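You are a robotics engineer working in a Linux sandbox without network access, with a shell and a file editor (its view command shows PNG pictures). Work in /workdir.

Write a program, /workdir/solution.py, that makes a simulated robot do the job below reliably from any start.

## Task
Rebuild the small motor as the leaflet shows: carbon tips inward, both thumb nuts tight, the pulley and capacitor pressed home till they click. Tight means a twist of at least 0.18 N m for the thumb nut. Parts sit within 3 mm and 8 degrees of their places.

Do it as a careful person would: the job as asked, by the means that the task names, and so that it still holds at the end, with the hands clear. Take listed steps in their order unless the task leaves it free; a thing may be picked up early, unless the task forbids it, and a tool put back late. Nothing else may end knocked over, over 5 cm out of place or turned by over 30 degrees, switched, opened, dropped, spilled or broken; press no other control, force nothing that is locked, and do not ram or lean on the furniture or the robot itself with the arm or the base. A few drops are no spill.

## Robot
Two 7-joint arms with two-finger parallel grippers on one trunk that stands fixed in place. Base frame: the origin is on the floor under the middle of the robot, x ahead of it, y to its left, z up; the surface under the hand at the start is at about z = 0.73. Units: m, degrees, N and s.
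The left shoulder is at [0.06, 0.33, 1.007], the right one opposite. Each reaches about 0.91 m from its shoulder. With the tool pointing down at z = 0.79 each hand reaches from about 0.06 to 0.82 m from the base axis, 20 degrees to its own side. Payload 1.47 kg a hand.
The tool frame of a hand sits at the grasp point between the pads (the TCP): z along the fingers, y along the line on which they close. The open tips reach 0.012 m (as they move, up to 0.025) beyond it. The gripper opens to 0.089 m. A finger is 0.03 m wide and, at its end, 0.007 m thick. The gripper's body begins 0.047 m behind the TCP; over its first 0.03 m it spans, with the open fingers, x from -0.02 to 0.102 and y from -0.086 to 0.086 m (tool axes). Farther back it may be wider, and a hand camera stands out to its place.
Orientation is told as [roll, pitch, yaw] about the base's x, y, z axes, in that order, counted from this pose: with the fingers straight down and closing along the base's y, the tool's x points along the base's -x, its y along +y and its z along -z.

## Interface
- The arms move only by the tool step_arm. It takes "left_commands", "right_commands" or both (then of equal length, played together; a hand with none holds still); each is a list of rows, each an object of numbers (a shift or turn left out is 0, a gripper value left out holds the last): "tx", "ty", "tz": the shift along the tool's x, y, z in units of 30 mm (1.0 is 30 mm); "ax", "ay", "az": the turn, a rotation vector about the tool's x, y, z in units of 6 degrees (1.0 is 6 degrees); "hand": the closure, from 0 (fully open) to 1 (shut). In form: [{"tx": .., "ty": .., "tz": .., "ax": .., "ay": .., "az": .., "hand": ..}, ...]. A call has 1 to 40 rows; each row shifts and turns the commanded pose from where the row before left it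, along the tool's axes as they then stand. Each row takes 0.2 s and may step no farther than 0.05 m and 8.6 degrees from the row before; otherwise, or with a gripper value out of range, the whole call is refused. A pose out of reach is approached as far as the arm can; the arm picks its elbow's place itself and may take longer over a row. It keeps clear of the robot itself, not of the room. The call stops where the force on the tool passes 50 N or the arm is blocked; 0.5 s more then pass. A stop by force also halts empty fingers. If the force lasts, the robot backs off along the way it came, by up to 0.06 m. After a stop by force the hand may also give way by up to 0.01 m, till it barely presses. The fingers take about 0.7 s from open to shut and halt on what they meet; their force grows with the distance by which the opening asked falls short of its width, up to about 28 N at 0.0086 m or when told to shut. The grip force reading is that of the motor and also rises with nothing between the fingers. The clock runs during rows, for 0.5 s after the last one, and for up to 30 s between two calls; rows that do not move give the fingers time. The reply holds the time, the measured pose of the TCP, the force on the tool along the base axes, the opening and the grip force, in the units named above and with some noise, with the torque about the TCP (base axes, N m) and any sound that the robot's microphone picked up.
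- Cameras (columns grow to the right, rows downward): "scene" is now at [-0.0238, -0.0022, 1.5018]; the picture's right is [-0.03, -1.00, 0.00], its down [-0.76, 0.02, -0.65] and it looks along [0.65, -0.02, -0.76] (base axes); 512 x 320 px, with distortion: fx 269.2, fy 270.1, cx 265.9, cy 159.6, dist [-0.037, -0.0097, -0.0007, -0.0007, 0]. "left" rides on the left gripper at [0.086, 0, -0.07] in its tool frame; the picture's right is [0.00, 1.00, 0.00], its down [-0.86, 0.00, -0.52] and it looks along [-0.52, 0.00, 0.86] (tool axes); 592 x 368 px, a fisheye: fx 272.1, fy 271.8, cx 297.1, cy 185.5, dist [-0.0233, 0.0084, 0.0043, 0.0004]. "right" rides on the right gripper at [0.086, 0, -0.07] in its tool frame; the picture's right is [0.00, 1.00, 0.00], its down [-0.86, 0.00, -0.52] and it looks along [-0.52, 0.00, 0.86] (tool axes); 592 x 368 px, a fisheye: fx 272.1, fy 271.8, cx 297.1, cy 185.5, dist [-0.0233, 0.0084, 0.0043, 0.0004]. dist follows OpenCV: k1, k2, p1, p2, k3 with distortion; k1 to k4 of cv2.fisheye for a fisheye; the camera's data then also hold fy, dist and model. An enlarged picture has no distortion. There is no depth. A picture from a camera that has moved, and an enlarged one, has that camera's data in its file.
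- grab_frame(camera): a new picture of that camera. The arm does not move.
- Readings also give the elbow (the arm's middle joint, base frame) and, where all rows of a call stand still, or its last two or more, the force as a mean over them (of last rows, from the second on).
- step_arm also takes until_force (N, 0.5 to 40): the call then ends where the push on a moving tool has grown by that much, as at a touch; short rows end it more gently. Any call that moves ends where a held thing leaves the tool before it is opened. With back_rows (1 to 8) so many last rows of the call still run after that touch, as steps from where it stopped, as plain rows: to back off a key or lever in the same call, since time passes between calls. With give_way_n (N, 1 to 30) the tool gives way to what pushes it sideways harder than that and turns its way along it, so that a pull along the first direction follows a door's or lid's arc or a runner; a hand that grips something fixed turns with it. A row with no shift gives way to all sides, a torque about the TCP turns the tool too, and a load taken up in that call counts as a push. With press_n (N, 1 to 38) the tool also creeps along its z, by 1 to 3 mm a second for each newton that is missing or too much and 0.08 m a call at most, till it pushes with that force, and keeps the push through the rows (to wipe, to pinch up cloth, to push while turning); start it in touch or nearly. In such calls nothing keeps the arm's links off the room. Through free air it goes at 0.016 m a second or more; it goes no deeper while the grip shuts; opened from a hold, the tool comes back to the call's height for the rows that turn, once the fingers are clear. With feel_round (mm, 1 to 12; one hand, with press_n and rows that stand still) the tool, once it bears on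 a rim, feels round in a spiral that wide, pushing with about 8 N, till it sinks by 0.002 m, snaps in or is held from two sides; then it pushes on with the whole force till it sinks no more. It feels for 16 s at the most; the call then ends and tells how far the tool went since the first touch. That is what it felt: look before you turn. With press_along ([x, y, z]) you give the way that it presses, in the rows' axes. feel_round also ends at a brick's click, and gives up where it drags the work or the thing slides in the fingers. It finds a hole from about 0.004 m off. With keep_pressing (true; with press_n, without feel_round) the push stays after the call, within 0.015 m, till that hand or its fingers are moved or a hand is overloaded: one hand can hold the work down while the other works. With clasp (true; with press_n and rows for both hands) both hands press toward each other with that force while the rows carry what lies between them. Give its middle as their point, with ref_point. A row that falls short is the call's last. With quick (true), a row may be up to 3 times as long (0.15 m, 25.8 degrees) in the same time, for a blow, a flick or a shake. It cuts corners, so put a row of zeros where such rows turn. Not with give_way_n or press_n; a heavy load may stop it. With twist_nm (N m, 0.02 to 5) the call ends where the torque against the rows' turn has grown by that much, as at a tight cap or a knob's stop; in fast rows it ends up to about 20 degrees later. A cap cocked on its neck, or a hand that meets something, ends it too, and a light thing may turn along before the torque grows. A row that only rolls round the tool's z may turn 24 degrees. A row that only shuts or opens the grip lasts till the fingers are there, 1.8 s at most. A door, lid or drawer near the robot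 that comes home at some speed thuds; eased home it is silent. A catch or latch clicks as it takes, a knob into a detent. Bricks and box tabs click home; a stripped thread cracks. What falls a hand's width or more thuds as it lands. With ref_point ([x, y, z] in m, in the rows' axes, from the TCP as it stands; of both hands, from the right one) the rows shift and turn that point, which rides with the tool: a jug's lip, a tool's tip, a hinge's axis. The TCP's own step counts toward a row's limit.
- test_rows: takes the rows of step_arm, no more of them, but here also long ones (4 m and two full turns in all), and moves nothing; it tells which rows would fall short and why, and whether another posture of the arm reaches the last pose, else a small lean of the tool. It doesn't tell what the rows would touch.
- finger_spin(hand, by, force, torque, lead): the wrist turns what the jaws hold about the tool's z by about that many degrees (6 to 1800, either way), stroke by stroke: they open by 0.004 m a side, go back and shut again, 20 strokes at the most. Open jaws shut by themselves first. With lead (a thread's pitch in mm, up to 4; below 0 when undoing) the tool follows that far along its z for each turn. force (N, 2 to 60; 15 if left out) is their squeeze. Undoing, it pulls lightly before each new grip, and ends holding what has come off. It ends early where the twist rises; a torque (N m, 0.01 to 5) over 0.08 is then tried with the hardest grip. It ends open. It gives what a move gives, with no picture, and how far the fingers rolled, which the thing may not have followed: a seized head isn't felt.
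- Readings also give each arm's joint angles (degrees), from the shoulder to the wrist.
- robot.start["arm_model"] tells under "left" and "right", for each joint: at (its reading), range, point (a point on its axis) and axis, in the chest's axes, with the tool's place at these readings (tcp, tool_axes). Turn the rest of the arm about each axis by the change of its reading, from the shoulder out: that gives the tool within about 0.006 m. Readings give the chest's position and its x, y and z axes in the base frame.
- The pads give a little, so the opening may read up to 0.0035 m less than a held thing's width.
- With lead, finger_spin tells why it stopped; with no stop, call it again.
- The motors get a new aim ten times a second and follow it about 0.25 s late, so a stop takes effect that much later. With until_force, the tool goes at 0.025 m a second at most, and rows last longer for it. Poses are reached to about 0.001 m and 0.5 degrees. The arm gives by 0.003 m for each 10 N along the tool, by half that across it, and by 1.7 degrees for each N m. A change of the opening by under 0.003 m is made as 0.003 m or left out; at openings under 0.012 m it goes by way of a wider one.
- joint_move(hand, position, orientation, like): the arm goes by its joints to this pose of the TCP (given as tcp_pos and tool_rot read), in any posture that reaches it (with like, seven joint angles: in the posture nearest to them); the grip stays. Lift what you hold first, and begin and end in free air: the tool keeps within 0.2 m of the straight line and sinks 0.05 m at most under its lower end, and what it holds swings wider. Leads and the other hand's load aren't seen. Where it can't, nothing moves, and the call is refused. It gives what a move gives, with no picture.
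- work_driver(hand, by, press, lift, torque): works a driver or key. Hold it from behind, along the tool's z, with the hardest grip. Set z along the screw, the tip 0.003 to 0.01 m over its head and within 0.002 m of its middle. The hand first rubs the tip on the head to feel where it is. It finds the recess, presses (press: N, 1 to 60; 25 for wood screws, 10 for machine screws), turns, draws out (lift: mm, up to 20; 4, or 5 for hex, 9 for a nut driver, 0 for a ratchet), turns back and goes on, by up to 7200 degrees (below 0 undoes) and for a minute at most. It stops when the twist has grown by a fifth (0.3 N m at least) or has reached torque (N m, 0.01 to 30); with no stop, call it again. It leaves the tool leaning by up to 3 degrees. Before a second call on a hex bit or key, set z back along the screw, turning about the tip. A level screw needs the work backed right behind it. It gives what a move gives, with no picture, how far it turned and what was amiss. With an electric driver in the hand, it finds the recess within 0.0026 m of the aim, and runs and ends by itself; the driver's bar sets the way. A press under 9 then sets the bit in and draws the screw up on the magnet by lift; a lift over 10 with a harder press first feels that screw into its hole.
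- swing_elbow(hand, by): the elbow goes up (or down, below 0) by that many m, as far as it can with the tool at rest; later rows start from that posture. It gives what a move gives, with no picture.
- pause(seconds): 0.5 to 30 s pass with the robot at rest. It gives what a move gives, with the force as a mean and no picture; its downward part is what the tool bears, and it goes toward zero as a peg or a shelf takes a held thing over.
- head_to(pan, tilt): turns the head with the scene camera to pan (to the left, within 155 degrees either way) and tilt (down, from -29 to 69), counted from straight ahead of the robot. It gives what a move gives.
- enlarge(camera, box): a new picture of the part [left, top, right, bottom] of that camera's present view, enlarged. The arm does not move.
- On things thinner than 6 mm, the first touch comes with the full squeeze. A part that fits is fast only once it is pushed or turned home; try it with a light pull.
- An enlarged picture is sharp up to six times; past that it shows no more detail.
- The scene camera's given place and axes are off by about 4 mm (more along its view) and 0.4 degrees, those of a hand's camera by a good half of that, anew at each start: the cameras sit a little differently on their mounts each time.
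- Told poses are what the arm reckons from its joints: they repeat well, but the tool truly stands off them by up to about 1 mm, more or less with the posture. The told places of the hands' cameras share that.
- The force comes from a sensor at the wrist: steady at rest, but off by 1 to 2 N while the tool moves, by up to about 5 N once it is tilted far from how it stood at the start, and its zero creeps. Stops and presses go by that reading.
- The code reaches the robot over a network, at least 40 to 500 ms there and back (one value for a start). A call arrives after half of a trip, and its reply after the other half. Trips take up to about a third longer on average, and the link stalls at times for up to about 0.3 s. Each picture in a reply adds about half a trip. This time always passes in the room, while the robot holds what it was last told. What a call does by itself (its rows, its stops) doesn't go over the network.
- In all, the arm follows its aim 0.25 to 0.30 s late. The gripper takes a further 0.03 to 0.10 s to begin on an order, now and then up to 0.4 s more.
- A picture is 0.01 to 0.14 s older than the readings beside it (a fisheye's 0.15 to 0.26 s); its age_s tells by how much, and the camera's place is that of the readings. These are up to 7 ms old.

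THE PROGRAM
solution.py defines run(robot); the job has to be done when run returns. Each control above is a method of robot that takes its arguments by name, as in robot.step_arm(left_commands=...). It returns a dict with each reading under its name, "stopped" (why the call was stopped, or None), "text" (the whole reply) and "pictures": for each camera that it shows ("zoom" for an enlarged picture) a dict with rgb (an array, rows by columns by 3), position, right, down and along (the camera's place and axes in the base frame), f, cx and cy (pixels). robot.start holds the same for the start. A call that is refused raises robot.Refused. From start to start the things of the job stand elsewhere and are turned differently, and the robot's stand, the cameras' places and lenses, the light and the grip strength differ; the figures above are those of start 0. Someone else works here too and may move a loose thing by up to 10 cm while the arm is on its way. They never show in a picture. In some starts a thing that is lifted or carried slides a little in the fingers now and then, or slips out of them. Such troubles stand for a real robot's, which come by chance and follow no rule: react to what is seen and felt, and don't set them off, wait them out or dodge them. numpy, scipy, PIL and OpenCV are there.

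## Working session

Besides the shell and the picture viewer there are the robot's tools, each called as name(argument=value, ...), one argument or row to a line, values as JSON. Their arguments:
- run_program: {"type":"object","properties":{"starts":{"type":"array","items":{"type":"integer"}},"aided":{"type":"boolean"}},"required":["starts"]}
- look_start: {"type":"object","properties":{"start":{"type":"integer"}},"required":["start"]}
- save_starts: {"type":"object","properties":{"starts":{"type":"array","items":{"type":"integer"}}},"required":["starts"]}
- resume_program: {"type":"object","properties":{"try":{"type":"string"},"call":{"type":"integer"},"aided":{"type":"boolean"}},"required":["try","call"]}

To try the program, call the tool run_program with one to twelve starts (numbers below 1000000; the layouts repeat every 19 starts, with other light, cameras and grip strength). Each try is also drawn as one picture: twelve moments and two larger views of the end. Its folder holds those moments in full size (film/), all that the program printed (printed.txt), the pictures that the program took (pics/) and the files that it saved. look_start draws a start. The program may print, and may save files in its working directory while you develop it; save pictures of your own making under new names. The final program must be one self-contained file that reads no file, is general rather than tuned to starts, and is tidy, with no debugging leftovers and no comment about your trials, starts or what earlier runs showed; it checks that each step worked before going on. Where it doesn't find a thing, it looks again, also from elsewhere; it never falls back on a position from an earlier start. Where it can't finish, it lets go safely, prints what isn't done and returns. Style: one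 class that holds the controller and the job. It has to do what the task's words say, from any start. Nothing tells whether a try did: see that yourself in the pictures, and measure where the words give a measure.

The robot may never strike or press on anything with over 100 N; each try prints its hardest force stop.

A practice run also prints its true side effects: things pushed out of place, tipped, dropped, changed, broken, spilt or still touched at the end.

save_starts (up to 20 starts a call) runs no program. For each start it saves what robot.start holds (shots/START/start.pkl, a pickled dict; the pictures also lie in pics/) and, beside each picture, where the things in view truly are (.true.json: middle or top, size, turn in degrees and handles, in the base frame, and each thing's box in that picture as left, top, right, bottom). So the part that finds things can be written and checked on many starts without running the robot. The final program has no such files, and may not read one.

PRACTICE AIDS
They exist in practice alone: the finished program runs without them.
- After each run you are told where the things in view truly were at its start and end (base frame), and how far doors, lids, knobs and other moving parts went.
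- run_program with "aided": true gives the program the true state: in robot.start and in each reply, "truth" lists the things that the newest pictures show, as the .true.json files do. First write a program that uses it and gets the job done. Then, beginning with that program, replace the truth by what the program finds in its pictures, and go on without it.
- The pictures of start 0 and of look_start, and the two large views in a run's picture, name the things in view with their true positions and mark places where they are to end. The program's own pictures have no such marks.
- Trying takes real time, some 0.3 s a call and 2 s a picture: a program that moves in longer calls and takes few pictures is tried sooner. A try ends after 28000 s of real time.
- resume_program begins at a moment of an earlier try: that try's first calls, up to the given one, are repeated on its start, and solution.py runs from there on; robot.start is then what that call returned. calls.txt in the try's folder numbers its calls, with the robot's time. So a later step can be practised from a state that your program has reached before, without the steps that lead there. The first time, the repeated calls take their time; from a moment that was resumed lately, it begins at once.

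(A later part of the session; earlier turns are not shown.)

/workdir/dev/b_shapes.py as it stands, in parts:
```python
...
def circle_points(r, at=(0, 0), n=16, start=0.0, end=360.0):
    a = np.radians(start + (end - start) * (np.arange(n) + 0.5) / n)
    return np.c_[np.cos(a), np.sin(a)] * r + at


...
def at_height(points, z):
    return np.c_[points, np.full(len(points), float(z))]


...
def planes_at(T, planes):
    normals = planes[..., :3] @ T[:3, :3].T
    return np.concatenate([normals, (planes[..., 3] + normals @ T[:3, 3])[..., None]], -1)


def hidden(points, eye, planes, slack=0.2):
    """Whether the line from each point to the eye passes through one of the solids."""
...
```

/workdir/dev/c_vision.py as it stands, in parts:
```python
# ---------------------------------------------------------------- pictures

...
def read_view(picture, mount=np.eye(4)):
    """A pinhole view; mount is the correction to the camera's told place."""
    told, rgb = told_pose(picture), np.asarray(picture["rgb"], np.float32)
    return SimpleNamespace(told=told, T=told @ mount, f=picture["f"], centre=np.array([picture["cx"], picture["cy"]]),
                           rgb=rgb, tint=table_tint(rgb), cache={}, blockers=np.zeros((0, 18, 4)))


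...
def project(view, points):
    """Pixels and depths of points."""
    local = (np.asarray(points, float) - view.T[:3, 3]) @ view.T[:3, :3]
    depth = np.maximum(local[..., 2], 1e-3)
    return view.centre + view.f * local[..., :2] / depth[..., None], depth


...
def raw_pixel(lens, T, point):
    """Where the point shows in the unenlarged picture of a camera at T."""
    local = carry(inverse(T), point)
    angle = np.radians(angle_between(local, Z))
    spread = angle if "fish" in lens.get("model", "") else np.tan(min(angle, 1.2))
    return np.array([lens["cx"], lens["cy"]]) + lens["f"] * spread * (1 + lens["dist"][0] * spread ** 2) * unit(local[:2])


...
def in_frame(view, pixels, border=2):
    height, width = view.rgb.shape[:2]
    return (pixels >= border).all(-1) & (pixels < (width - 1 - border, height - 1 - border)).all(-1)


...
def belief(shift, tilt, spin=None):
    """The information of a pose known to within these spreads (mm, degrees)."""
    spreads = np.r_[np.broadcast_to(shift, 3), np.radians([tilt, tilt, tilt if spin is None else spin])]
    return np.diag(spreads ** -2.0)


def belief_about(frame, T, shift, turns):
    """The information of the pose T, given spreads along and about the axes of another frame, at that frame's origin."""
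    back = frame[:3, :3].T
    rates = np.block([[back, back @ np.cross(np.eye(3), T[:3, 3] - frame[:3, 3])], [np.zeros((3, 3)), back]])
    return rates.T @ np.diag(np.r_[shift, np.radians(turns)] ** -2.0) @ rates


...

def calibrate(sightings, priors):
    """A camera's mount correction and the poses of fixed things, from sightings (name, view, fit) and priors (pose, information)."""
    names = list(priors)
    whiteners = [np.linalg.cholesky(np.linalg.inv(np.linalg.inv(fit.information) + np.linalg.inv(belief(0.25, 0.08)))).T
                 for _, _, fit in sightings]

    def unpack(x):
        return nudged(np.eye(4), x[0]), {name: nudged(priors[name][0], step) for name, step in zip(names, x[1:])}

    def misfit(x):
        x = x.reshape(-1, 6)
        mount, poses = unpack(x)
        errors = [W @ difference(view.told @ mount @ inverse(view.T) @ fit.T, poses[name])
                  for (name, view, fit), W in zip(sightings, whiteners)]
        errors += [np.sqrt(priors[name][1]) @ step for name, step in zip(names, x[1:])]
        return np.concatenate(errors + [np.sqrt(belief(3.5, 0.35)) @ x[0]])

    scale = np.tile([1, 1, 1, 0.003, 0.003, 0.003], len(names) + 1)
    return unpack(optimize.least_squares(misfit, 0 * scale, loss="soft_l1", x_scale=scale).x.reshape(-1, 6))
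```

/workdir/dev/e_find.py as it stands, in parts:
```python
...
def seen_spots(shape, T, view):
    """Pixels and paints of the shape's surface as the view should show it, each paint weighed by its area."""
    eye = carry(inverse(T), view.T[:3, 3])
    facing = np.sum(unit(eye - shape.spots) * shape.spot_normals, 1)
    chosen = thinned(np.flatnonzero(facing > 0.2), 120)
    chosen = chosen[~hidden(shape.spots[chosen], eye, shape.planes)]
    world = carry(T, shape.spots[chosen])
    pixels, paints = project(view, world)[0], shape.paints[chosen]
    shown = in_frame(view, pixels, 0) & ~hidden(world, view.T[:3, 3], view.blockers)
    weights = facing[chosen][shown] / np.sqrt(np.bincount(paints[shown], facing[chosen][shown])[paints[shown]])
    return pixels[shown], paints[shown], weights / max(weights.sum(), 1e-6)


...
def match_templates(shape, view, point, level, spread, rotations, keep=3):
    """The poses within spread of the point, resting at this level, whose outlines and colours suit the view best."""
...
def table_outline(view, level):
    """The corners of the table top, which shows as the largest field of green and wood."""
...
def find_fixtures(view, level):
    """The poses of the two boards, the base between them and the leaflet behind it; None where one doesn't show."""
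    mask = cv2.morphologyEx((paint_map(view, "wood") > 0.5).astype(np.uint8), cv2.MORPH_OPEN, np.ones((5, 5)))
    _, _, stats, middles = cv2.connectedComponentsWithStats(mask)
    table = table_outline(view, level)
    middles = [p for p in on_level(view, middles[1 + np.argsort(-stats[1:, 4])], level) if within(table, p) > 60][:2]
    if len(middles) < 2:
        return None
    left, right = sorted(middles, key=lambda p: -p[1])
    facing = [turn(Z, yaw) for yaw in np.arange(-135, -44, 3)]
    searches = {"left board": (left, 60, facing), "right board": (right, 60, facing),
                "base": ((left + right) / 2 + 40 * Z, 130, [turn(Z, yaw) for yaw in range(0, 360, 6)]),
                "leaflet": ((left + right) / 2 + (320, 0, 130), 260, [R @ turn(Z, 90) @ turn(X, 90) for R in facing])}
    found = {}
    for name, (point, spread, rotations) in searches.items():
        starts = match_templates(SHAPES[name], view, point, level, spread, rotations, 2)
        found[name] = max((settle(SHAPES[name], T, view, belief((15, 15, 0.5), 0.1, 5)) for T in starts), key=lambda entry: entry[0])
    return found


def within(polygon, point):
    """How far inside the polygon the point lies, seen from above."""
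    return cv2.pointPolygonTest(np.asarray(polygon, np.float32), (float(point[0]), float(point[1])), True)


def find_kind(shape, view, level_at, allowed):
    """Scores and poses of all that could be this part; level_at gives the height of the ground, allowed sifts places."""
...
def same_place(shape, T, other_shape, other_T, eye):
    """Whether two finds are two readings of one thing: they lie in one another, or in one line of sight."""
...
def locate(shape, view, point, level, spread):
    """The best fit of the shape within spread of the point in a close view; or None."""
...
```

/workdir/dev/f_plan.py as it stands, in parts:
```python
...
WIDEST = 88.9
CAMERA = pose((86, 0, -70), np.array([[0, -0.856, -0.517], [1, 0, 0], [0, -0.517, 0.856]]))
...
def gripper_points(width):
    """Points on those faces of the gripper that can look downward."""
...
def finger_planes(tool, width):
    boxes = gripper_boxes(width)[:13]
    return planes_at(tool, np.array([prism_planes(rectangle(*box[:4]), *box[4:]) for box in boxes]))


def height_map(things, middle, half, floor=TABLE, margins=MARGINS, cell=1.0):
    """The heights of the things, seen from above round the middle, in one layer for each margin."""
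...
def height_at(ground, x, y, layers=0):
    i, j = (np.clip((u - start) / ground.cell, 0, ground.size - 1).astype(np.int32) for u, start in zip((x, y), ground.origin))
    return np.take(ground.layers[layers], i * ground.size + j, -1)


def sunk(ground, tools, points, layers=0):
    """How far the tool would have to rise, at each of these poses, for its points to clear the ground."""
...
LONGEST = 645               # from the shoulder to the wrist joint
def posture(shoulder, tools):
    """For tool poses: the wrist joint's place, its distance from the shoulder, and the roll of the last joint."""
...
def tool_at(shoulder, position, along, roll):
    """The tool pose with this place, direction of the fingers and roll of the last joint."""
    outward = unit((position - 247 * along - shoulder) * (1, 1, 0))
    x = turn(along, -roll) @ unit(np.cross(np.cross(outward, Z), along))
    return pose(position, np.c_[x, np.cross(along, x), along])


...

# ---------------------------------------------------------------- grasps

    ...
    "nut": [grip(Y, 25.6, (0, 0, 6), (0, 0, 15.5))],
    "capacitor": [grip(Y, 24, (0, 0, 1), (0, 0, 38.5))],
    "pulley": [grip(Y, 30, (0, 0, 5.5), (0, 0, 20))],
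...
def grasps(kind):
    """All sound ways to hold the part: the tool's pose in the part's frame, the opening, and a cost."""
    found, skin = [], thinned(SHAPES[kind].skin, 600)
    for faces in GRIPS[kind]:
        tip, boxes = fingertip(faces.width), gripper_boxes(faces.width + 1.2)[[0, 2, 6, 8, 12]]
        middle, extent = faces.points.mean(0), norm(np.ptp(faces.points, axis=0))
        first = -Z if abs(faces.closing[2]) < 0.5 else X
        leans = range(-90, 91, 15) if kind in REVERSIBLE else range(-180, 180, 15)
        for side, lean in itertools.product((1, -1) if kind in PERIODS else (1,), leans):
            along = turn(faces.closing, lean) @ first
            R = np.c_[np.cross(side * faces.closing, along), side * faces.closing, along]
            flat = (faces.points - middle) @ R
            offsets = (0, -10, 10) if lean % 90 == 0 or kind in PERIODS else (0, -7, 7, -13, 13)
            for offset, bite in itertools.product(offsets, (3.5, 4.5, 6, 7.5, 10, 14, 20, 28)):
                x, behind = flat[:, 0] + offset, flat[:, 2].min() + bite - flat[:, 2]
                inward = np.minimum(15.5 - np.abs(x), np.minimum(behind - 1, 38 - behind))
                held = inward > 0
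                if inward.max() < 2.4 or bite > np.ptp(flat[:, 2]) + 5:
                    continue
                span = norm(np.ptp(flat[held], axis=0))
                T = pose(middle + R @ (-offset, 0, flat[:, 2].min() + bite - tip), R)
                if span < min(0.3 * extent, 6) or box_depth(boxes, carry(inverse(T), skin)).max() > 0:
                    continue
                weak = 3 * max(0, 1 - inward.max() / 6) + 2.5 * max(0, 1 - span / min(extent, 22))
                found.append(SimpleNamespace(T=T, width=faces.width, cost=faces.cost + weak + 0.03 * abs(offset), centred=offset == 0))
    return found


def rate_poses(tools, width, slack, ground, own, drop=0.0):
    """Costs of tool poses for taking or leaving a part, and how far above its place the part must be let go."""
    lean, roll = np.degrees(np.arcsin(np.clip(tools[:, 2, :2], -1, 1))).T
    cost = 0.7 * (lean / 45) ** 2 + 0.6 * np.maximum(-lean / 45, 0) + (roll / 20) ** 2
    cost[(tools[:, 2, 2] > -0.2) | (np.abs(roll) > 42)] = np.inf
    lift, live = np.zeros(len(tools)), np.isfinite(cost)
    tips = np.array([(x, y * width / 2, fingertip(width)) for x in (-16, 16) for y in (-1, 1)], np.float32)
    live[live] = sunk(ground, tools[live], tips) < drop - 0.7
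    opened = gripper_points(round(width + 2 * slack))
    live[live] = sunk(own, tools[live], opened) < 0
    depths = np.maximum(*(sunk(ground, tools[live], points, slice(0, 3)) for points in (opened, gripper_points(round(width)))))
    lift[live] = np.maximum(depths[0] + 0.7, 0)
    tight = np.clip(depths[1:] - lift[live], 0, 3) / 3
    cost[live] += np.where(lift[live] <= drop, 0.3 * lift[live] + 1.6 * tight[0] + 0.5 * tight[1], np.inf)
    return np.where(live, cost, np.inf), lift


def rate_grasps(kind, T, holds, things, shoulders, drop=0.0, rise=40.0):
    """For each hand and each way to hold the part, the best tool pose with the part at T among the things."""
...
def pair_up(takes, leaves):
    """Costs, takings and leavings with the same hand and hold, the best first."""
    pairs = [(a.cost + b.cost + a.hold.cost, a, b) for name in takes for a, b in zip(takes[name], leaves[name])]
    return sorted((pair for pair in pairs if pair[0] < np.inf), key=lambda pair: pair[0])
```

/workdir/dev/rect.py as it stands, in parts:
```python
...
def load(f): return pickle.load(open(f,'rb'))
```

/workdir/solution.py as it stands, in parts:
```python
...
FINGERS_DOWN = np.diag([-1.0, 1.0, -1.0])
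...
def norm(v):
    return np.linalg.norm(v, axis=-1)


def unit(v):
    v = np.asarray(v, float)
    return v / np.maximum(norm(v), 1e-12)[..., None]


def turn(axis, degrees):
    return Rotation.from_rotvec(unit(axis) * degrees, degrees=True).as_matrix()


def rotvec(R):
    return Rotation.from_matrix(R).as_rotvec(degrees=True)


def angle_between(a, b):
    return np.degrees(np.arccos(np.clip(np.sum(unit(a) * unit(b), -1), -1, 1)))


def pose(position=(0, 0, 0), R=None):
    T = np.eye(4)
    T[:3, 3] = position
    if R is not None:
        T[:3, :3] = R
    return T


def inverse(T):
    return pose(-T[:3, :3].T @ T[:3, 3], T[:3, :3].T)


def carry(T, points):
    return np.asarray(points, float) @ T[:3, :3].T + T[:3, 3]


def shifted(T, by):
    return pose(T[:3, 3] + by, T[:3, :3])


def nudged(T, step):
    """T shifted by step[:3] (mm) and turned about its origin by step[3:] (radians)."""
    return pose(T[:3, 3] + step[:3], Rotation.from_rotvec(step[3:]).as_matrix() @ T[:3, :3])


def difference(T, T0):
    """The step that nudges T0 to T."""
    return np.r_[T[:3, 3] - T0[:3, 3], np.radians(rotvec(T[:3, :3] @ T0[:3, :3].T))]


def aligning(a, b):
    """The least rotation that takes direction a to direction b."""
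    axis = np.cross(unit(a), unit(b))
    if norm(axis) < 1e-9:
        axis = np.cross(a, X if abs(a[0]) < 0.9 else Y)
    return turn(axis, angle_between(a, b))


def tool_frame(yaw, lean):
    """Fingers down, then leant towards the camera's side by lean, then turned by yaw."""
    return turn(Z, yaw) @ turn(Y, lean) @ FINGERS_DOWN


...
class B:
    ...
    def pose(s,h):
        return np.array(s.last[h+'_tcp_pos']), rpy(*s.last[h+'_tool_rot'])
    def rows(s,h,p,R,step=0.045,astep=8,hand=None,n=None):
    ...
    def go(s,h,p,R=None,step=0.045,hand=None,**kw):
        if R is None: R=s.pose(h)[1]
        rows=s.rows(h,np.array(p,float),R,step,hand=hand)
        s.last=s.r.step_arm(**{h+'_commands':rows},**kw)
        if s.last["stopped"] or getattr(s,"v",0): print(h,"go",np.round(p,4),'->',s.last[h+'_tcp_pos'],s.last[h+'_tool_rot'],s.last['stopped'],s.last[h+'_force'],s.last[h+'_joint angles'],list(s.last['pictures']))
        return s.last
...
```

```bash
cd /workdir/dev; python - <<'E'
s=open('c_vision.py').read()
a=s.index('def calibrate')
s=s[:a]+'''def loosened(information, spread):
    """The information left once a further error, given as a covariance, is allowed for."""
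    return np.linalg.inv(np.linalg.inv(information) + spread)


def merged(T, information, other, other_information):
    """The pose that best suits two estimates, and its information."""
    total = information + other_information
    return nudged(T, np.linalg.solve(total, other_information @ difference(other, T))), total


'''+s[a:]
s=s.replace('''    whiteners = [np.linalg.cholesky(np.linalg.inv(np.linalg.inv(fit.information) + np.linalg.inv(belief(0.25, 0.08)))).T
                 for _, _, fit in sightings]
''','''    whiteners = [np.linalg.cholesky(loosened(fit.information, np.linalg.inv(belief(0.25, 0.08)))).T for _, _, fit in sightings]
''')
open('c_vision.py','w').write(s)

s=open('e_find.py').read()
s+='''

def trusted(shape, fit, view):
    """The information of a fit, less what small errors of the shape would spoil: above all its distance."""
    sight = np.r_[carry(fit.T, shape.middle) - view.T[:3, 3], 0, 0, 0] * 0.12 / shape.radius
    about_middle = belief_about(pose(carry(fit.T, shape.middle)), fit.T, (0.1, 0.1, 0.1), [np.degrees(0.2 / shape.radius)] * 3)
    return loosened(fit.information, np.outer(sight, sight) + np.linalg.inv(about_middle))


def levelled(shape, T):
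    """T set exactly as the shape rests on a level top, if it is that near to it."""
    ups = [R[2] for R, _ in shape.rests] + [Z, -Z]
    if any(period == ROUND for _, period in shape.rests):
        ups.append(unit(T[2, :3] * (1, 1, 0) + 1e-9))
    up = min(ups, key=lambda way: angle_between(way, T[2, :3]))
    if np.radians(angle_between(up, T[2, :3])) * shape.radius > 0.9:
        return T
    middle = carry(T, shape.middle)
    return pose(middle, aligning(T[:3, :3] @ up, Z)) @ pose(-middle) @ T
'''
open('e_find.py','w').write(s)

s=open('f_plan.py').read()
s=s.replace("(3.5, 4.5, 6, 7.5, 10, 14, 20, 28)","(1.3, 2.4, 3.5, 4.5, 6, 7.5, 10, 14, 20, 28)")
s=s.replace("if inward.max() < 2.4 or","if inward.max() < (0.2 if kind == \"washer\" else 2.4) or")
s=s.replace("weak = 3 * max(0, 1 - inward.max() / 6) +","weak = 3 * max(0, 1 - inward.max() / 6) + 2 * max(0, 2.4 - inward.max()) +")
s=s.replace("sunk(ground, tools[live], tips) < drop - 0.7","sunk(ground, tools[live], tips) < drop - 0.6").replace("np.maximum(depths[0] + 0.7, 0)","np.maximum(depths[0] + 0.6, 0)")
a=s.index('# ---------------------------------------------------------------- grasps')
s=s[:a]+'''def within_reach(shoulder, tool):
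    """The tool pose, drawn in towards the shoulder as far as need be."""
    inward = unit((shoulder - tool[:3, 3]) * (1, 1, 0))
    for _ in range(6):
        tool = shifted(tool, inward * max(posture(shoulder, tool)[1] - LONGEST, 0))
    return tool


def between(start, end, stride, swing=7.5):
    """Poses along the straight way from start to end, at most stride mm and swing degrees apart."""
    step = difference(end, start)
    count = int(max(norm(step[:3]) / stride, np.degrees(norm(step[3:])) / swing) + 0.999) or 1
    return [nudged(start, step * (k + 1) / count) for k in range(count)]


def rows_through(poses, opening):
    """The rows of step_arm that lead from the first pose through the others."""
    steps = [inverse(a) @ b for a, b in itertools.pairwise(poses)]
    numbers = [(*step[:3, 3] / 30, *rotvec(step[:3, :3]) / 6, np.clip(1 - opening / WIDEST, 0, 1)) for step in steps]
    return [dict(zip(("tx", "ty", "tz", "ax", "ay", "az", "hand"), map(float, row))) for row in numbers]


'''+s[a:]
open('f_plan.py','w').write(s)
E
cat > g_job.py <<'E'
# ---------------------------------------------------------------- the job

SAFE = TABLE + 172          # the hand and its load travel above this height
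GATE = 4                    # how far above its first contact a part begins to go slowly
SHAFT_TOP = 142.0


def step(kind, at, gates, drop=0.0, yaw=0):
    """A part's place on the base, the heights at which it meets something on its way down, and how far it may fall."""
    return SimpleNamespace(kind=kind, local=pose(at, turn(Z, yaw)), gates=gates, drop=drop)


LEAFLET = [
    step("bearing", (0, 0, 0), (4,), 2.5),
    step("plate", (0, 0, 16), (STUD_TOP,), 3),
    step("holder", (0, 30.3, 21), (25,), yaw=180),
    step("holder", (0, -30.3, 21), (25,)),
    *(step("sleeve", (*stud, 21), (STUD_TOP,), 6) for stud in STUDS),
    step("stator", (0, 0, 40), (STUD_TOP - 11,), 3),
    step("rotor", (0, 0, 1), (25, 16, 9)),
    *(step("sleeve", (*stud, 75), (STUD_TOP,), 6) for stud in STUDS),
    step("fan", (0, 0, 90), (SHAFT_TOP,), 3),
    step("bracket", (0, 0, 105), (STUD_TOP,), 3),
    *(step("washer", (*stud, 113), (STUD_TOP,), 6) for stud in STUDS),
    step("bearing", (0, 0, 110), (SHAFT_TOP, 118), 7),
    *(step("nut", (*stud, 115), (STUD_TOP,)) for stud in STUDS),
    step("capacitor", (*CLIP, 0), (6,)),
    step("pulley", (0, 0, 126), (SHAFT_TOP,)),
]
KINDS = [place.kind for place in LEAFLET]


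def thing(kind, T, score=1.0):
    return SimpleNamespace(kind=kind, shape=SHAPES[kind], T=T, score=score, information=belief(8, 15))


def middle_of(item):
    return carry(item.T, item.shape.middle)


def solids_of(things):
    return np.concatenate([np.zeros((0, 18, 4))] + [planes_at(item.T, item.shape.planes) for item in things])


class MotorBuilder:
    """Finds the parts with the cameras and puts the motor together; a RuntimeError stands for a setback."""

    def __init__(self, robot):
        self.robot = robot
        self.lenses = {name: {key: value for key, value in picture.items() if key != "rgb"}
                       for name, picture in robot.start["pictures"].items()}
        chest = 1000 * np.array(robot.start["chest position"])
        self.arms = {name: SimpleNamespace(name=name, side=side, shoulder=chest + (60, 330 * side, 0), mount=np.eye(4),
                                           opening=WIDEST, load=None, parked=False)
                     for name, side in (("left", 1), ("right", -1))}
        self.read(robot.start)
        for arm in self.arms.values():
            arm.aim = arm.tool
        self.head_mount = np.eye(4)
        self.fixtures, self.loose, self.built = {}, [], []

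    @property
    def base(self):
        return self.fixtures["base"]

    def things(self, but=None):
        return [item for item in (*self.fixtures.values(), *self.loose, *self.built) if item is not but]

    # ------------------------------------------------------------ moving

    def read(self, reply):
        for name, arm in self.arms.items():
            if name + "_tcp_pos" in reply:
                R = Rotation.from_euler("xyz", reply[name + "_tool_rot"], degrees=True).as_matrix() @ FINGERS_DOWN
                arm.tool = pose(1000 * np.array(reply[name + "_tcp_pos"]), R)
                arm.force, arm.torque = np.array(reply[name + "_force"]), np.array(reply[name + "_torque"])
                arm.width, arm.roll = 1000 * reply[name + "_grip_width"], reply[name + "_joint angles"][6]

    def call(self, control, **arguments):
        reply = getattr(self.robot, control)(**arguments)
        self.read(reply)
        return reply

    def drive(self, arm, poses, **options):
        """Take the tool through the poses, one a row; gives the last reply."""
        arm.parked = False
        for first in range(0, len(poses), 40):
            some = poses[first:first + 40]
            reply = self.call("step_arm", **{arm.name + "_commands": rows_through([arm.aim] + some, arm.opening)}, **options)
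            astray = difference(arm.tool, some[-1])
            arm.aim = arm.tool if reply["stopped"] or norm(astray[:3]) > 3 or norm(astray[3:]) > 0.02 else some[-1]
            if reply["stopped"]:
                break
        return reply

    def glide(self, arm, goal, stride=40, still=0):
        """Go straight to the goal, through free air."""
        for _ in range(2):
            self.drive(arm, between(arm.aim, goal, stride) + [goal] * still)
            if arm.aim is not arm.tool:
                return
        raise RuntimeError(f"the {arm.name} hand does not get where it should")

    def grip(self, arm, opening):
        arm.opening = float(np.clip(opening, 0, WIDEST))
        self.drive(arm, [arm.aim])

    def raised(self, arm, tools):
        """These poses, each as much higher as the hand, its load and the wrist need to travel safely."""
        skyline = height_map(self.things(), (600, 0), 800, SAFE, (15, 60), 5.0)
        points = gripper_points(round(arm.opening))
        if arm.load:
            points = np.vstack([points, carry(arm.load.grip, arm.load.shape.skin)])
        x, y, z = posture(arm.shoulder, tools)[0].T
        rises = np.maximum(sunk(skyline, tools, points), height_at(skyline, x, y, 1) + 50 - z)
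        return [shifted(tool, max(rise, 0) * Z) for tool, rise in zip(tools, rises)]

    def travel(self, arm, goal, still=2):
        """Go straight up, across above everything, and straight down to the goal."""
        for other in self.arms.values():
            if other is not arm and not other.parked and self.fixtures:
                self.park(other)
        start = arm.aim
        if norm(difference(goal, start)[:2]) < 3 and norm(difference(goal, start)[3:]) < 0.05:
            return self.glide(arm, goal, still=still)
        first, last = (posture(arm.shoulder, tool)[2] for tool in (start, goal))
        first += 360 * round((arm.roll - first) / 360)
        count = int(max(norm(goal[:3, 3] - start[:3, 3]) / 40, (abs(last - first) + angle_between(start[:3, 2], goal[:3, 2])) / 7)) + 1
        blends = [(1 - s) * start + s * goal for s in np.linspace(0, 1, count + 1)]
        way = [tool_at(arm.shoulder, T[:3, 3], unit(T[:3, 2]), roll) for T, roll in zip(blends, np.linspace(first, last, count + 1))]
        way = self.raised(arm, np.array(way))
        heights = np.array([T[2, 3] for T in way])
        arch = np.minimum(np.maximum.accumulate(heights), np.maximum.accumulate(heights[::-1])[::-1])
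        way = [shifted(T, rise * Z) for T, rise in zip(way, arch - heights)]
        poses = [start]
        for corner in (*way, goal):
            for T in between(poses[-1], corner, 45, 8.3):
                poses += between(poses[-1], within_reach(arm.shoulder, T), 48, 8.4)
        if self.drive(arm, poses[1:] + poses[-1:] * still)["stopped"]:
            raise RuntimeError(f"the {arm.name} arm was stopped on its way")
        if arm.aim is arm.tool:
            self.glide(arm, poses[-1], still=still)

    def park(self, arm):
        """Bring the hand to its own side, out of the other's way and out of the head's view."""
        parked = [other.parked for other in self.arms.values()]
        for other in self.arms.values():
            other.parked = True
        try:
            self.travel(arm, tool_at(arm.shoulder, np.array([330.0, 580 * arm.side, 1010]), -Z, 0), still=0)
        finally:
            for other, state in zip(self.arms.values(), parked):
                other.parked = state
        arm.parked = True

    # ------------------------------------------------------------ looking

    def zoom(self, camera, box, mount):
        return read_view(self.call("enlarge", camera=camera, box=[int(side) for side in box])["pictures"]["zoom"], mount)

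    def look(self, arm, points):
        """A sharp view of these points from the hand's camera."""
        pixels = np.array([raw_pixel(self.lenses[arm.name], arm.tool @ CAMERA, point) for point in points])
        pixels = np.clip(pixels, 0, (592, 368))
        size = min(max(np.ptp(pixels, axis=0).max() + 16, 100), 368)
        corner = np.clip((pixels.min(0) + pixels.max(0) - size) / 2, 0, (592 - size, 368 - size))
        view = self.zoom(arm.name, [*corner, *(corner + size)], arm.mount)
        view.fingers = finger_planes(arm.tool, arm.width)
        return view

    def seeing(self, view, item, *more):
        """The view, aware of what stands between the camera and this thing."""
        near = [other for other in (*self.things(item), *more) if other is not item and "board" not in other.kind
                and norm(middle_of(other) - middle_of(item)) < other.shape.radius + item.shape.radius + 100]
        return SimpleNamespace(**{**vars(view), "blockers": np.concatenate([view.fingers, solids_of(near)])})

    def viewpoint(self, arm, point, yaw, lean, aside=0.0):
        """A safe pose from which the camera faces the point; the yaw counts from the arm's own direction."""
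        outward = np.degrees(np.arctan2(*(point - arm.shoulder)[1::-1]))
        camera = pose(R=tool_frame(outward + 180 + yaw, lean)) @ CAMERA
        tool = pose(point - camera[:3, 3], tool_frame(outward + 180 + yaw, lean))
        tool = shifted(tool, tool[:3, 1] * aside * np.sign(tool[:3, 1] @ (arm.shoulder - point)))
        rise = self.raised(arm, tool[None])[0][2, 3] - tool[2, 3]
        tool = shifted(tool, -camera[:3, 2] * min(rise, 290) / -camera[2, 2])
        return self.raised(arm, within_reach(arm.shoulder, tool)[None])[0]

    def find_fixtures(self):
        """Find the boards, the base and the leaflet from the head, turning it further if they don't show."""
        for pan, tilt in ((0, 52), (0, 42), (20, 52), (-20, 52), (0, 62)):
            self.call("head_to", pan=pan, tilt=tilt)
            view = self.zoom("scene", (0, 0, 512, 320), self.head_mount)
            found = find_fixtures(view, TABLE)
            if found and min(score for score, _ in found.values()) > 0.5:
                self.fixtures = {name: thing(name, T) for name, (_, T) in found.items()}
                self.table, self.head = table_outline(view, TABLE), view
                return
        raise RuntimeError("the motor's base and the boards are not to be seen")

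    def calibrate_hand(self, arm):
        """Learn how the hand's camera truly sits, and where the base is, from several views of the base."""
        base, sightings = self.base, []
        for yaw, lean in ((0, 31), (90, 20), (45, -5), (-45, 45), (-90, 10)):
            self.travel(arm, self.viewpoint(arm, carry(base.T, 40 * Z), yaw * arm.side, lean))
            view = self.look(arm, carry(base.T, base.shape.skin[::20] * (1.15 if sightings else 1.5)))
            view.blockers = view.fingers
            starts = match_templates(base.shape, view, middle_of(base), TABLE, 12 if sightings else 45,
                                     [turn(Z, a) @ base.T[:3, :3] for a in range(-6, 7, 2)], 1)
            fit = sharp_fit(base.shape, starts[0], view, belief(8, 1.5, 3), reaches=(5, 3, 2, 1.2, 0.7))
            if fit.support > 0.4:
                sightings.append(("base", view, fit))
                base.T = pose((*fit.T[:2, 3], base.T[2, 3]), aligning(fit.T[:3, 2], Z) @ fit.T[:3, :3])
        if len(sightings) < 3:
            raise RuntimeError(f"the {arm.name} camera does not make out the base")
        arm.mount, poses = calibrate(sightings, {"base": (base.T, belief((10, 10, 0.7), 0.15, 3))})
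        base.T = poses["base"]

    def survey(self):
        """Sharp views from the head that cover the table, with both hands out of the way."""
        for arm in self.arms.values():
            if not arm.parked:
                self.park(arm)
        corners = carry(self.base.T, list(itertools.product((-600, 600), (-235, 300), (0,))))
        pixels = np.array([raw_pixel(self.lenses["scene"], self.head.T, corner) for corner in corners])
        low, high = np.maximum(pixels.min(0), 0), np.minimum(pixels.max(0), (512, 320))
        size = np.array([176, 110])
        counts = np.ceil((high - low - 30) / (size - 30)).astype(int)
        corners = itertools.product(*(np.linspace(a, max(a, b), n) for a, b, n in zip(low, high - size, counts)))
        return [self.zoom("scene", (*corner, *(corner + size)), self.head_mount) for corner in corners]

    def calibrate_head(self, views):
        """Learn how the head's camera truly sits from the base, whose place the hands have measured, and the boards."""
        found, sightings = find_fixtures(self.head, TABLE), []
        for name, view in itertools.product(("base", "left board", "right board"), views):
            T = found[name][1]
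            if in_frame(view, project(view, T[:3, 3])[0], 50):
                sightings.append((name, view, sharp_fit(SHAPES[name], T, view, belief(15, 1.5, 3), reaches=(6, 4, 2.5, 1.5))))
        priors = {name: (self.fixtures[name].T, belief((30, 30, 0.3), 0.05, 5)) for name in ("left board", "right board")}
        self.head_mount, poses = calibrate([s for s in sightings if s[2].support > 0.3], {**priors, "base": (self.base.T, belief(0.4, 0.1))})
        for view in (*views, self.head):
            view.T = view.told @ self.head_mount
        self.table = table_outline(self.head, TABLE)
        self.fixtures["leaflet"].T = find_fixtures(self.head, TABLE)["leaflet"][1]
        for name in priors:
            self.fixtures[name].T = poses[name]

    def level_at(self, point):
        """The height of the table or the board under the point."""
        for name in ("left board", "right board"):
            board = self.fixtures[name].T
            if (np.abs(carry(inverse(board), point)[:2]) < (130, 140)).all():
                return board[2, 3]
        return TABLE

    def find_parts(self, views, kinds):
        """Enter the parts of these kinds that are not yet built in, as the head's views show them."""
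        eye, leaflet = views[0].T[:3, 3], solids_of([self.fixtures["leaflet"]])
        allowed = lambda point: within(self.table, point) > 10 and not hidden(np.array([point]), eye, leaflet, 3)[0]
        self.loose = [part for part in self.loose if part.kind not in kinds]
        found = [thing(kind, T, score) for kind in kinds for view in views
                 for score, T in find_kind(SHAPES[kind], view, self.level_at, allowed)]
        for part in sorted(found, key=lambda part: -part.score):
            known = self.loose + self.built
            wanted = sum(other.kind == part.kind for other in known) < KINDS.count(part.kind)
            if wanted and part.score > 0.5 and not any(same_place(part.shape, part.T, other.shape, other.T, eye) for other in known):
                self.loose.append(part)

    def note(self, part, fit, view, afresh=False):
        """Take a fit into what is known of a loose part."""
        known = belief(8, 15) if afresh else loosened(part.information, np.linalg.inv(belief(0.4, 0.3)))
        T, part.information = merged(fit.T, trusted(part.shape, fit, view), fit.T if afresh else part.T, known)
        T = levelled(part.shape, T)
        lowest = min(carry(T, part.shape.skin), key=lambda point: point[2])
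        part.T, part.score = shifted(T, max(self.level_at(lowest) - lowest[2], 0) * Z), fit.score

    def inspect(self, arm, part, yaw):
        """Look at a loose part from above, and measure it and its neighbours."""
        middle = middle_of(part)
        self.travel(arm, self.viewpoint(arm, middle, yaw, 31, 100))
        half = part.shape.radius + 45
        view = self.look(arm, middle + at_height(circle_points(half, n=8), 0))
        fit = locate(part.shape, self.seeing(view, part), middle, self.level_at(middle), 16)
        if not fit or fit.score < 0.75:
            raise RuntimeError(f"the {part.kind} is not where it was")
        self.note(part, fit, view, afresh=True)

    # ------------------------------------------------------------ planning

    def rate(self, part, T, holds, drop=0.0, rise=40.0):
        shoulders = {name: arm.shoulder for name, arm in self.arms.items()}
        return rate_grasps(part.kind, T, holds, self.things(part), shoulders, drop, rise)

    def rate_place(self, part, place, holds):
        top = max(carry(item.T, item.shape.skin)[:, 2].max() for item in (self.base, *self.built))
        target = self.base.T @ place.local
        leaves = self.rate(part, target, holds, place.drop, top + 12 - target[2, 3])
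        for leave in itertools.chain(*leaves.values()):
            leave.final = True
            if part.kind == "nut" and not (leave.hold.centred and leave.hold.T[2, 2] < -0.99):
                leave.cost = np.inf
        return leaves

    def plan(self, part, place, near=None):
        """The cost, taking and leaving that best bring the part on towards its place."""
        holds = grasps(part.kind)
        takes, leaves = self.rate(part, part.T, holds), self.rate_place(part, place, holds)
        if near is not None:
            for take in itertools.chain(*takes.values()):
                take.cost += 1.5 * (take.hand != near.hand or norm(difference(take.tool, near.tool)[3:]) > 0.15)
        pairs = pair_up(takes, leaves)
        if not pairs:
            raise RuntimeError(f"no way shows to take the {part.kind}")
        return pairs[0]

    # ------------------------------------------------------------ handling

    def pick(self, part, place):
        """Measure the part from two sides, take it and lift it; gives the arm and the planned leaving."""
        _, take, leave = self.plan(part, place)
        arm = self.arms[take.hand]
        self.inspect(arm, part, float(np.clip(posture(arm.shoulder, take.tool)[2], -110, 110)) * -1)
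        for _ in range(3):
            _, take, leave = self.plan(part, place, take)
            arm = self.arms[take.hand]
            arm.opening = take.opening
            top = carry(part.T, part.shape.skin)[:, 2].max()
            hover = shifted(take.tool, max(35, top + 35 - take.tool[2, 3]) * Z)
            self.travel(arm, hover)
            view = self.seeing(self.look(arm, carry(part.T, part.shape.skin[::7] * 1.3)), part)
            fit = sharp_fit(part.shape, part.T, view, belief(4, 8), reaches=(3.0, 2.0, 1.2, 0.7, 0.45))
            if fit.score < 0.7:
                raise RuntimeError(f"the {part.kind} has been moved")
            self.note(part, fit, view)
            _, take, leave = self.plan(part, place, take)
            if take.hand == arm.name and norm(difference(take.tool, arm.aim)[3:]) < 0.15:
                break
        arm.opening = take.opening
        self.glide(arm, shifted(take.tool, (arm.aim[2, 3] - take.tool[2, 3]) * Z))
        near = shifted(take.tool, 3 * Z)
        if self.drive(arm, between(arm.aim, near, 5) + between(near, take.tool, 1.5), until_force=6)["stopped"]:
            short = arm.tool[2, 3] - take.tool[2, 3]
            self.glide(arm, shifted(arm.tool, (40 if short > 2.5 else 1) * Z))
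            if short > 2.5:
                raise RuntimeError(f"the fingers met something on their way to the {part.kind}")
        self.grip(arm, take.hold.width - 10)
        part.grip, part.hold = inverse(take.tool) @ part.T, take.hold
        leave.part = leave.tool @ part.grip
        part.grip = shifted(part.grip, (inverse(arm.tool) @ take.tool)[:3, 3] * (1, 0, 1))
        if not -4 < arm.width - take.hold.width < 2:
            self.grip(arm, take.opening)
            self.glide(arm, shifted(arm.aim, 40 * Z))
            raise RuntimeError(f"the fingers did not close on the {part.kind}")
        self.loose = [other for other in self.loose if other is not part]
        arm.load = part
        return arm, leave

    def sight(self, arm):
        """One view of the held part and the motor, to measure how the part sits in the fingers and where the base is."""
        part, base = arm.load, self.base
        if arm.width < part.hold.width - 5:
            raise RuntimeError(f"the {part.kind} has slipped out of the fingers")
        part.T = arm.tool @ part.grip
        view = self.look(arm, np.vstack([carry(item.T, item.shape.skin[::15]) for item in (part, base)]))
        seen = self.seeing(view, part)
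        fit = sharp_fit(part.shape, part.T, seen, belief_about(arm.tool, part.T, (3, 1, 3), (2, 6, 2)))
        if fit.support < 0.35:
            raise RuntimeError(f"the {part.kind} does not show in the fingers")
        known = belief_about(arm.tool, part.T, (0.6, 0.6, 0.6), (0.7, 1.5, 0.7))
        part.T = merged(fit.T, trusted(part.shape, fit, seen), part.T, known)[0]
        part.grip = inverse(arm.tool) @ part.T
        self.register(view, part)

    def register(self, view, *held):
        """Measure the base, and with it the motor, in this view."""
        base = self.base
        level = pose(base.T[:3, 3], aligning(base.T[:3, 2], Z) @ base.T[:3, :3])
        fit = sharp_fit(base.shape, base.T, self.seeing(view, base, *held), belief((2, 2, 0.7), 0.15, 1), level)
        if fit.support < 0.3:
            raise RuntimeError("the base is not where it was")
        base.T = fit.T
        for item in self.built:
            item.T = base.T @ item.local

    def put(self, arm, leave, place):
        """Bring the held part over its place, line it up by sight, and lower it by feel."""
        part = arm.load
        local = inverse(self.base.T) @ leave.part
        top = max(carry(item.T, item.shape.skin)[:, 2].max() for item in (self.base, *self.built))
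        above = shifted(leave.tool, (top + 10 - carry(leave.part, part.shape.skin)[:, 2].min()) * Z)
        self.travel(arm, shifted(above, -unit(above[:3, 0] * (1, 1, 0)) * 25))
        self.sight(arm)
        seat = self.base.T @ local @ inverse(part.grip)
        at = lambda height: shifted(seat, self.base.T[:3, 2] * (height - place.local[2, 3]))
        self.glide(arm, shifted(seat, (arm.aim[2, 3] - seat[2, 3]) * Z))
        end = place.local[2, 3] + (leave.lift if leave.lift > 0.5 else -1.5)
        heights = [arm.aim[2, 3] - seat[2, 3] + place.local[2, 3]]
        while heights[-1] > end:
            slow = any(-5 < heights[-1] - gate < GATE + 4 for gate in (*place.gates, end))
            heights.append(max(heights[-1] - (1.2 if slow else 5), end))
        reply = self.drive(arm, [at(height) for height in heights[1:]], until_force=5)
        short = arm.tool[2, 3] - seat[2, 3]
        if reply["stopped"] and short > leave.lift + 3:
            raise RuntimeError(f"the {part.kind} does not go home")
        self.grip(arm, leave.opening)
        arm.load, part.local, part.T = None, local, self.base.T @ local
        self.built.append(part)
        self.glide(arm, within_reach(arm.shoulder, self.raised(arm, arm.aim[None])[0]), 25, still=2)
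        view = self.look(arm, carry(self.base.T, self.base.shape.skin[::15]))
        self.register(view)
        fit = sharp_fit(part.shape, part.T, self.seeing(view, part), belief((1.5, 1.5, 4), 3))

    def prepare(self):
        for arm in self.arms.values():
            self.park(arm)
        self.find_fixtures()
        for arm in self.arms.values():
            self.calibrate_hand(arm)
        views = self.survey()
        self.calibrate_head(views)
        self.find_parts(views, set(KINDS))

    def fit(self, place):
        parts = [part for part in self.loose if part.kind == place.kind]
        part = min(parts, key=lambda part: self.plan(part, place)[0] - 3 * part.score)
        arm, leave = self.pick(part, place)
        self.put(arm, leave, place)

    def run(self):
        self.prepare()
        for place in LEAFLET[len(self.built):]:
            self.fit(place)


def run(robot):
    MotorBuilder(robot).run()
E
cat > z_dev.py <<'E'


# ======== dev only
import pickle, time, traceback, sys, base64, zlib
_LOG = open("log.txt", "w")
_N = [0, 0.0, 0]
def L(*a):
    _LOG.write("[%d %.0f] " % (_N[0], _N[1]) + " ".join(str(np.round(x, 2)) if isinstance(x, (np.ndarray, float, np.floating)) else str(x) for x in a) + "\n"); _LOG.flush()
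np.set_printoptions(suppress=True, linewidth=200)
def _pd(T):
    return "%s z%s yaw%.1f" % (np.round(T[:3, 3], 1), np.round(T[:3, 2], 3), np.degrees(np.arctan2(T[1, 0], T[0, 0])))
def _slim(o):
    if isinstance(o, SimpleNamespace):
        if hasattr(o, "planes"): return ("SHAPE", [k for k, v in SHAPES.items() if v is o][0])
        return SimpleNamespace(**{k: (v.astype(np.uint8) if k == "rgb" else {} if k == "cache" else _slim(v)) for k, v in vars(o).items()})
    if isinstance(o, dict): return {k: _slim(v) for k, v in o.items()}
    if isinstance(o, list): return [_slim(v) for v in o]
    return o
def _fat(o):
    if isinstance(o, tuple) and len(o) == 2 and isinstance(o[0], str) and o[0] == "SHAPE": return SHAPES[o[1]]
    if isinstance(o, SimpleNamespace): return SimpleNamespace(**{k: v.astype(np.float32) if k == "rgb" else _fat(v) for k, v in vars(o).items()})
    if isinstance(o, dict): return {k: _fat(v) for k, v in o.items()}
    if isinstance(o, list): return [_fat(v) for v in o]
    return o
def _state(b): return _slim({k: v for k, v in vars(b).items() if k != "robot"})
_call = MotorBuilder.call
def call(self, control, **a):
    r = _call(self, control, **a); _N[0] += 1; _N[1] = r.get("t", _N[1])
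    if r.get("truth"): pickle.dump(r["truth"], open("truth%d.pkl" % _N[0], "wb"))
    if control == "enlarge": return r
    h = a.get("hand") or ("left" if "left_commands" in a else "right" if "right_commands" in a else None)
    arm = self.arms.get(h); extra = {k: v for k, v in a.items() if "commands" not in k and k != "hand"}
    snd = [l for l in r["text"].split("\n") if not l.startswith(("left_", "right_", "t:", "chest", "head", "truth"))]
    if arm is None: L(control, extra, snd)
    else: L(" ", control[:6], h[0], len(a.get(h + "_commands", [])), extra or "", np.round(arm.tool[:3, 3], 1), "F", np.round(arm.force, 1), "M", arm.torque, "w%.1f j7 %.0f" % (arm.width, arm.roll), r["stopped"] or "", *[l for l in snd if l.strip() and l.strip() != "stopped: " + str(r["stopped"])])
    return r
MotorBuilder.call = call
_drive = MotorBuilder.drive
def drive(self, arm, poses, **o):
    r = _drive(self, arm, poses, **o); d = difference(arm.tool, poses[-1])
    if norm(d[:3]) > 0.9 or norm(d[3:]) > 0.006: L("     off", np.round(d[:3], 1), np.round(np.degrees(d[3:]), 1))
    return r
MotorBuilder.drive = drive
_zoom = MotorBuilder.zoom
def zoom(self, camera, box, mount):
    v = _zoom(self, camera, box, mount); v.n = _N[0]
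    st = _state(self); st.pop("head", None)
    pickle.dump((_slim(v), st, sys._getframe(2).f_code.co_name, camera), open("v%03d.pkl" % v.n, "wb")); L("  view", camera, np.round(box), sys._getframe(2).f_code.co_name)
    return v
MotorBuilder.zoom = zoom
_sharp = sharp_fit
def sharp_fit(shape, T, view, *a, **k):
    f = _sharp(shape, T, view, *a, **k); who = sys._getframe(1).f_code.co_name
    if who not in ("locate", "<listcomp>"):
        d = difference(f.T, T); L("    fit", who, [k for k, v in SHAPES.items() if v is shape][0], "sup%.2f sc%.2f" % (f.support, f.score), _pd(f.T), "d", np.round(d[:3], 1), np.round(np.degrees(d[3:]), 1))
    return f
def _wrap(name, after):
    f = getattr(MotorBuilder, name)
    def g(self, *a, **k):
        t0 = time.process_time(); r = f(self, *a, **k); after(self, r, time.process_time() - t0, *a); return r
    setattr(MotorBuilder, name, g)
def _gd(o):
    t = o.tool; return "yaw%.0f lean%.0f roll%.0f c%.1f l%.1f" % (np.degrees(np.arctan2(t[1, 1], t[0, 1])) - 90, np.degrees(np.arcsin(t[2, 0])), np.degrees(np.arcsin(t[2, 1])), o.cost, o.lift)
def _md(m): return "%s %s" % (np.round(m[:3, 3], 2), np.round(rotvec(m[:3, :3]), 2))
_wrap("plan", lambda s, r, t, part, *a: L("    plan", part.kind, "%.1f" % r[0], r[1].hand, "w", r[1].hold.width, np.round(r[1].hold.T[:3, 3]), _gd(r[1]), "|", _gd(r[2]), "" if getattr(r[2], "final", 0) else "STAGE"))
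_wrap("note", lambda s, r, t, part, *a: L("    note", part.kind, "sc%.2f" % part.score, np.round(middle_of(part), 1), _pd(part.T)))
_wrap("calibrate_hand", lambda s, r, t, arm: L("MOUNT", arm.name, _md(arm.mount), "base", _pd(s.base.T)))
_wrap("calibrate_head", lambda s, r, t, v: L("MOUNT head", _md(s.head_mount), *[k + " " + _pd(f.T) for k, f in s.fixtures.items()]))
_wrap("find_parts", lambda s, r, t, *a: L("PARTS %.0fs" % t, *["%s %.2f %s up%.1f;" % (p.kind, p.score, np.round(middle_of(p)).astype(int), p.T[2, 2]) for p in s.loose if p.kind in a[1]]))
_fit = MotorBuilder.fit
def fit(self, place):
    k = len(self.built); L("==== STEP", k, place.kind, "call", _N[0])
    pickle.dump((_N[0], _state(self)), open("state%02d.pkl" % k, "wb"))
    if k >= UNTIL: raise KeyboardInterrupt
    return _fit(self, place)
MotorBuilder.fit = fit
_RuntimeError = RuntimeError
class RuntimeError(_RuntimeError):
    def __init__(self, m): super().__init__(m); L("!!!! SETBACK", m); print("[%d] %s" % (_N[0], m))
def run(robot):
    b = MotorBuilder(robot)
    try:
        if STATES:
            here = np.r_[b.arms["left"].tool[:3, 3], b.arms["right"].tool[:3, 3]]
            sts = [pickle.loads(zlib.decompress(base64.b64decode(s))) for s in STATES]
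            n, st = min(sts, key=lambda s: norm(here - np.r_[s[1]["arms"]["left"].tool[:3, 3], s[1]["arms"]["right"].tool[:3, 3]]))
            vars(b).update(_fat(st)); b.read(robot.start); _N[0] = n; b.prepare = lambda: None
        if "experiment" in globals(): experiment(b)
        else: b.run()
    except KeyboardInterrupt: pass
    except Exception: L(traceback.format_exc()); print(traceback.format_exc()[-600:])
    pickle.dump((_N[0], _state(b)), open("state_end.pkl", "wb"))
    print("built", len(b.built), "t", _N[1], "calls", _N[0], "cpu %.0f" % time.process_time())
E
cat > mk.py <<'E'
# usage: mk.py final | mk.py dev UNTIL [state.pkl ...] [exp.py]
import sys,zlib,base64
D='/workdir/dev/'
head='"""Rebuilds the small motor as its leaflet shows. Lengths are in mm and angles in degrees, unless said otherwise."""\n'
s=head+'\n\n'.join(open(D+f+'.py').read() for f in 'a_geom b_shapes c_vision d_parts e_find f_plan g_job'.split())
if sys.argv[1]=='dev':
    s+=open(D+'z_dev.py').read()+'UNTIL=%s\nSTATES=%r\n'%(sys.argv[2],[base64.b64encode(zlib.compress(open(f,'rb').read())).decode() for f in sys.argv[3:] if f.endswith('.pkl')])
    for f in sys.argv[3:]:
        if f.endswith('.py'): s+=open(f).read()
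compile(s,'s','exec'); open('/workdir/solution.py','w').write(s); print(len(s.split('\n')),'lines')
E
python mk.py dev 5
```

```text
1655 lines
```

```bash
cd /workdir/dev; sed -i 's/-110, 110)) \* -1)/-110, 110)))/' g_job.py; python mk.py dev 5
```

```text
1655 lines
```

run_program(
  starts=[0],
  aided=true,
)

```text
start 0: the program ran to its end; ended at 17 s after 5 calls; force stops 0; side effects: none; picture: runs/010_start0/film.png
truly, at the start (base frame, m): ball bearing middle [0.518, 0.108, 0.734], turned -177.0 degrees; ball bearing middle [0.519, -0.193, 0.745], turned -19.0 degrees; brush plate middle [0.54, 0.32, 0.751], turned -90.0 degrees; brush holder middle [0.453, 0.243, 0.747], turned -115.0 degrees; brush holder middle [0.617, 0.294, 0.747], turned -164.0 degrees; spacer sleeve middle [0.653, 0.414, 0.736], turned 0.0 degrees; spacer sleeve middle [0.469, 0.279, 0.754], turned 172.0 degrees; spacer sleeve middle [0.475, -0.157, 0.754], turned -131.0 degrees; spacer sleeve middle [0.561, -0.147, 0.754], turned -105.0 degrees; small stator middle [0.721, 0.29, 0.762], turned -169.0 degrees; wound rotor middle [0.739, -0.289, 0.8], turned -25.0 degrees; cooling fan middle [0.664, -0.344, 0.748], turned -91.0 degrees; bearing bracket middle [0.563, -0.304, 0.753], turned 91.0 degrees; washer middle [0.529, -0.241, 0.748], turned -91.0 degrees; washer middle [0.528, -0.291, 0.748], turned -91.0 degrees; thumb nut middle [0.469, -0.231, 0.747], turned 105.0 degrees
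truly, at the end (base frame, m): ball bearing middle [0.518, 0.108, 0.734], turned -177.0 degrees; ball bearing middle [0.519, -0.193, 0.745], turned -19.0 degrees; brush plate middle [0.54, 0.32, 0.751], turned -90.0 degrees; brush holder middle [0.453, 0.243, 0.747], turned -115.0 degrees; brush holder middle [0.617, 0.294, 0.747], turned -164.0 degrees; spacer sleeve middle [0.653, 0.414, 0.736], turned 0.0 degrees; spacer sleeve middle [0.469, 0.279, 0.754], turned 172.0 degrees; spacer sleeve middle [0.475, -0.157, 0.754], turned -131.0 degrees; spacer sleeve middle [0.561, -0.147, 0.754], turned -105.0 degrees; small stator middle [0.721, 0.29, 0.762], turned -169.0 degrees; wound rotor middle [0.739, -0.289, 0.8], turned -25.0 degrees; cooling fan middle [0.664, -0.344, 0.748], turned -91.0 degrees; bearing bracket middle [0.563, -0.304, 0.753], turned 91.0 degrees; washer middle [0.529, -0.241, 0.748], turned -91.0 degrees; washer middle [0.528, -0.291, 0.748], turned -91.0 degrees; thumb nut middle [0.469, -0.231, 0.747], turned 105.0 degrees
[5] the right hand does not get where it should

    self.park(arm)
    ~~~~~~~~~^^^^^
  File "solution.py", line 1275, in park
    self.travel(arm, tool_at(arm.shoulder, np.array([330.0, 580 * arm.side, 1010]), -Z, 0), still=0)
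    ~~~~~~~~~~~^^^^^^^^^^^^^^^^^^^^^^^^^^^^^^^^^^^^^^^^^^^^^^^^^^^^^^^^^^^^^^^^^^^^^^^^^^^^^^^^^^^^^
  File "solution.py", line 1267, in travel
    self.glide(arm, poses[-1], still=still)
    ~~~~~~~~~~^^^^^^^^^^^^^^^^^^^^^^^^^^^^^
  File "solution.py", line 1227, in glide
    raise RuntimeError(f"the {arm.name} hand does not get where it should")
<run_path>.RuntimeError: the right hand does not get where it should

built 0 t 16.7 calls 5 cpu 1
```

```bash
cd /workdir; head -12 runs/010_start0/log.txt | cut -c1-600
```

```text
[1 9]   step_a l 40  [ 342.4  530.1 1008.8] F [-0.5 -0.1  0.1] M [ 0.02 -0.08  0.  ] w88.8 j7 -10  left joints allow a turn about the tool's z of: [230.0, -200.0]
[2 11]   step_a l 6  [ 330.3  580.9 1008.1] F [-0.3 -0.3  0. ] M [ 0.04 -0.05  0.  ] w88.8 j7 6  left joints allow a turn about the tool's z of: [240.0, -180.0]
[2 11]      off [ 0.3  0.9 -1.9] [-0.3 -0.1  0.2]
[3 15]   step_a r 31  [ 366.6 -404.9 1044.8] F [0.3 0.  0. ] M [0.   0.05 0.  ] w88.8 j7 -175  right hand out of reach, approached as far as the arm can: row 16 (row 16: the arm would meet the robot's body; short by 0.006 m and 2.0 degrees) right joints allow a turn about the tool's z of: [360.0, 0.0]
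[3 15]      off [ 36.6 175.1  34.8] [  0.2  -0.2 -69.1]
[4 16]   step_a r 10  [ 366.4 -405.  1045.2] F [0.2 0.  0.1] M [0.01 0.04 0.  ] w88.8 j7 -175  right hand out of reach, approached as far as the arm can: row 1 (row 1: the arm would meet the robot's body; short by 0.018 m and 7.0 degrees) right joints allow a turn about the tool's z of: [360.0, 0.0]
[4 16]      off [ 36.4 175.   35.2] [  0.   -0.2 -69.2]
[5 17]   step_a r 10  [ 366.4 -405.  1045.2] F [0.3 0.  0. ] M [0.   0.05 0.  ] w88.8 j7 -175  right hand out of reach, approached as far as the arm can: row 1 (row 1: the arm would meet the robot's body; short by 0.018 m and 7.0 degrees) right joints allow a turn about the tool's z of: [360.0, 0.0]
[5 17]      off [ 36.4 175.   35.2] [  0.   -0.2 -69.2]
[5 17] !!!! SETBACK the right hand does not get where it should
[5 17] Traceback (most recent call last):
  File "solution.py", line 1648, in run
```

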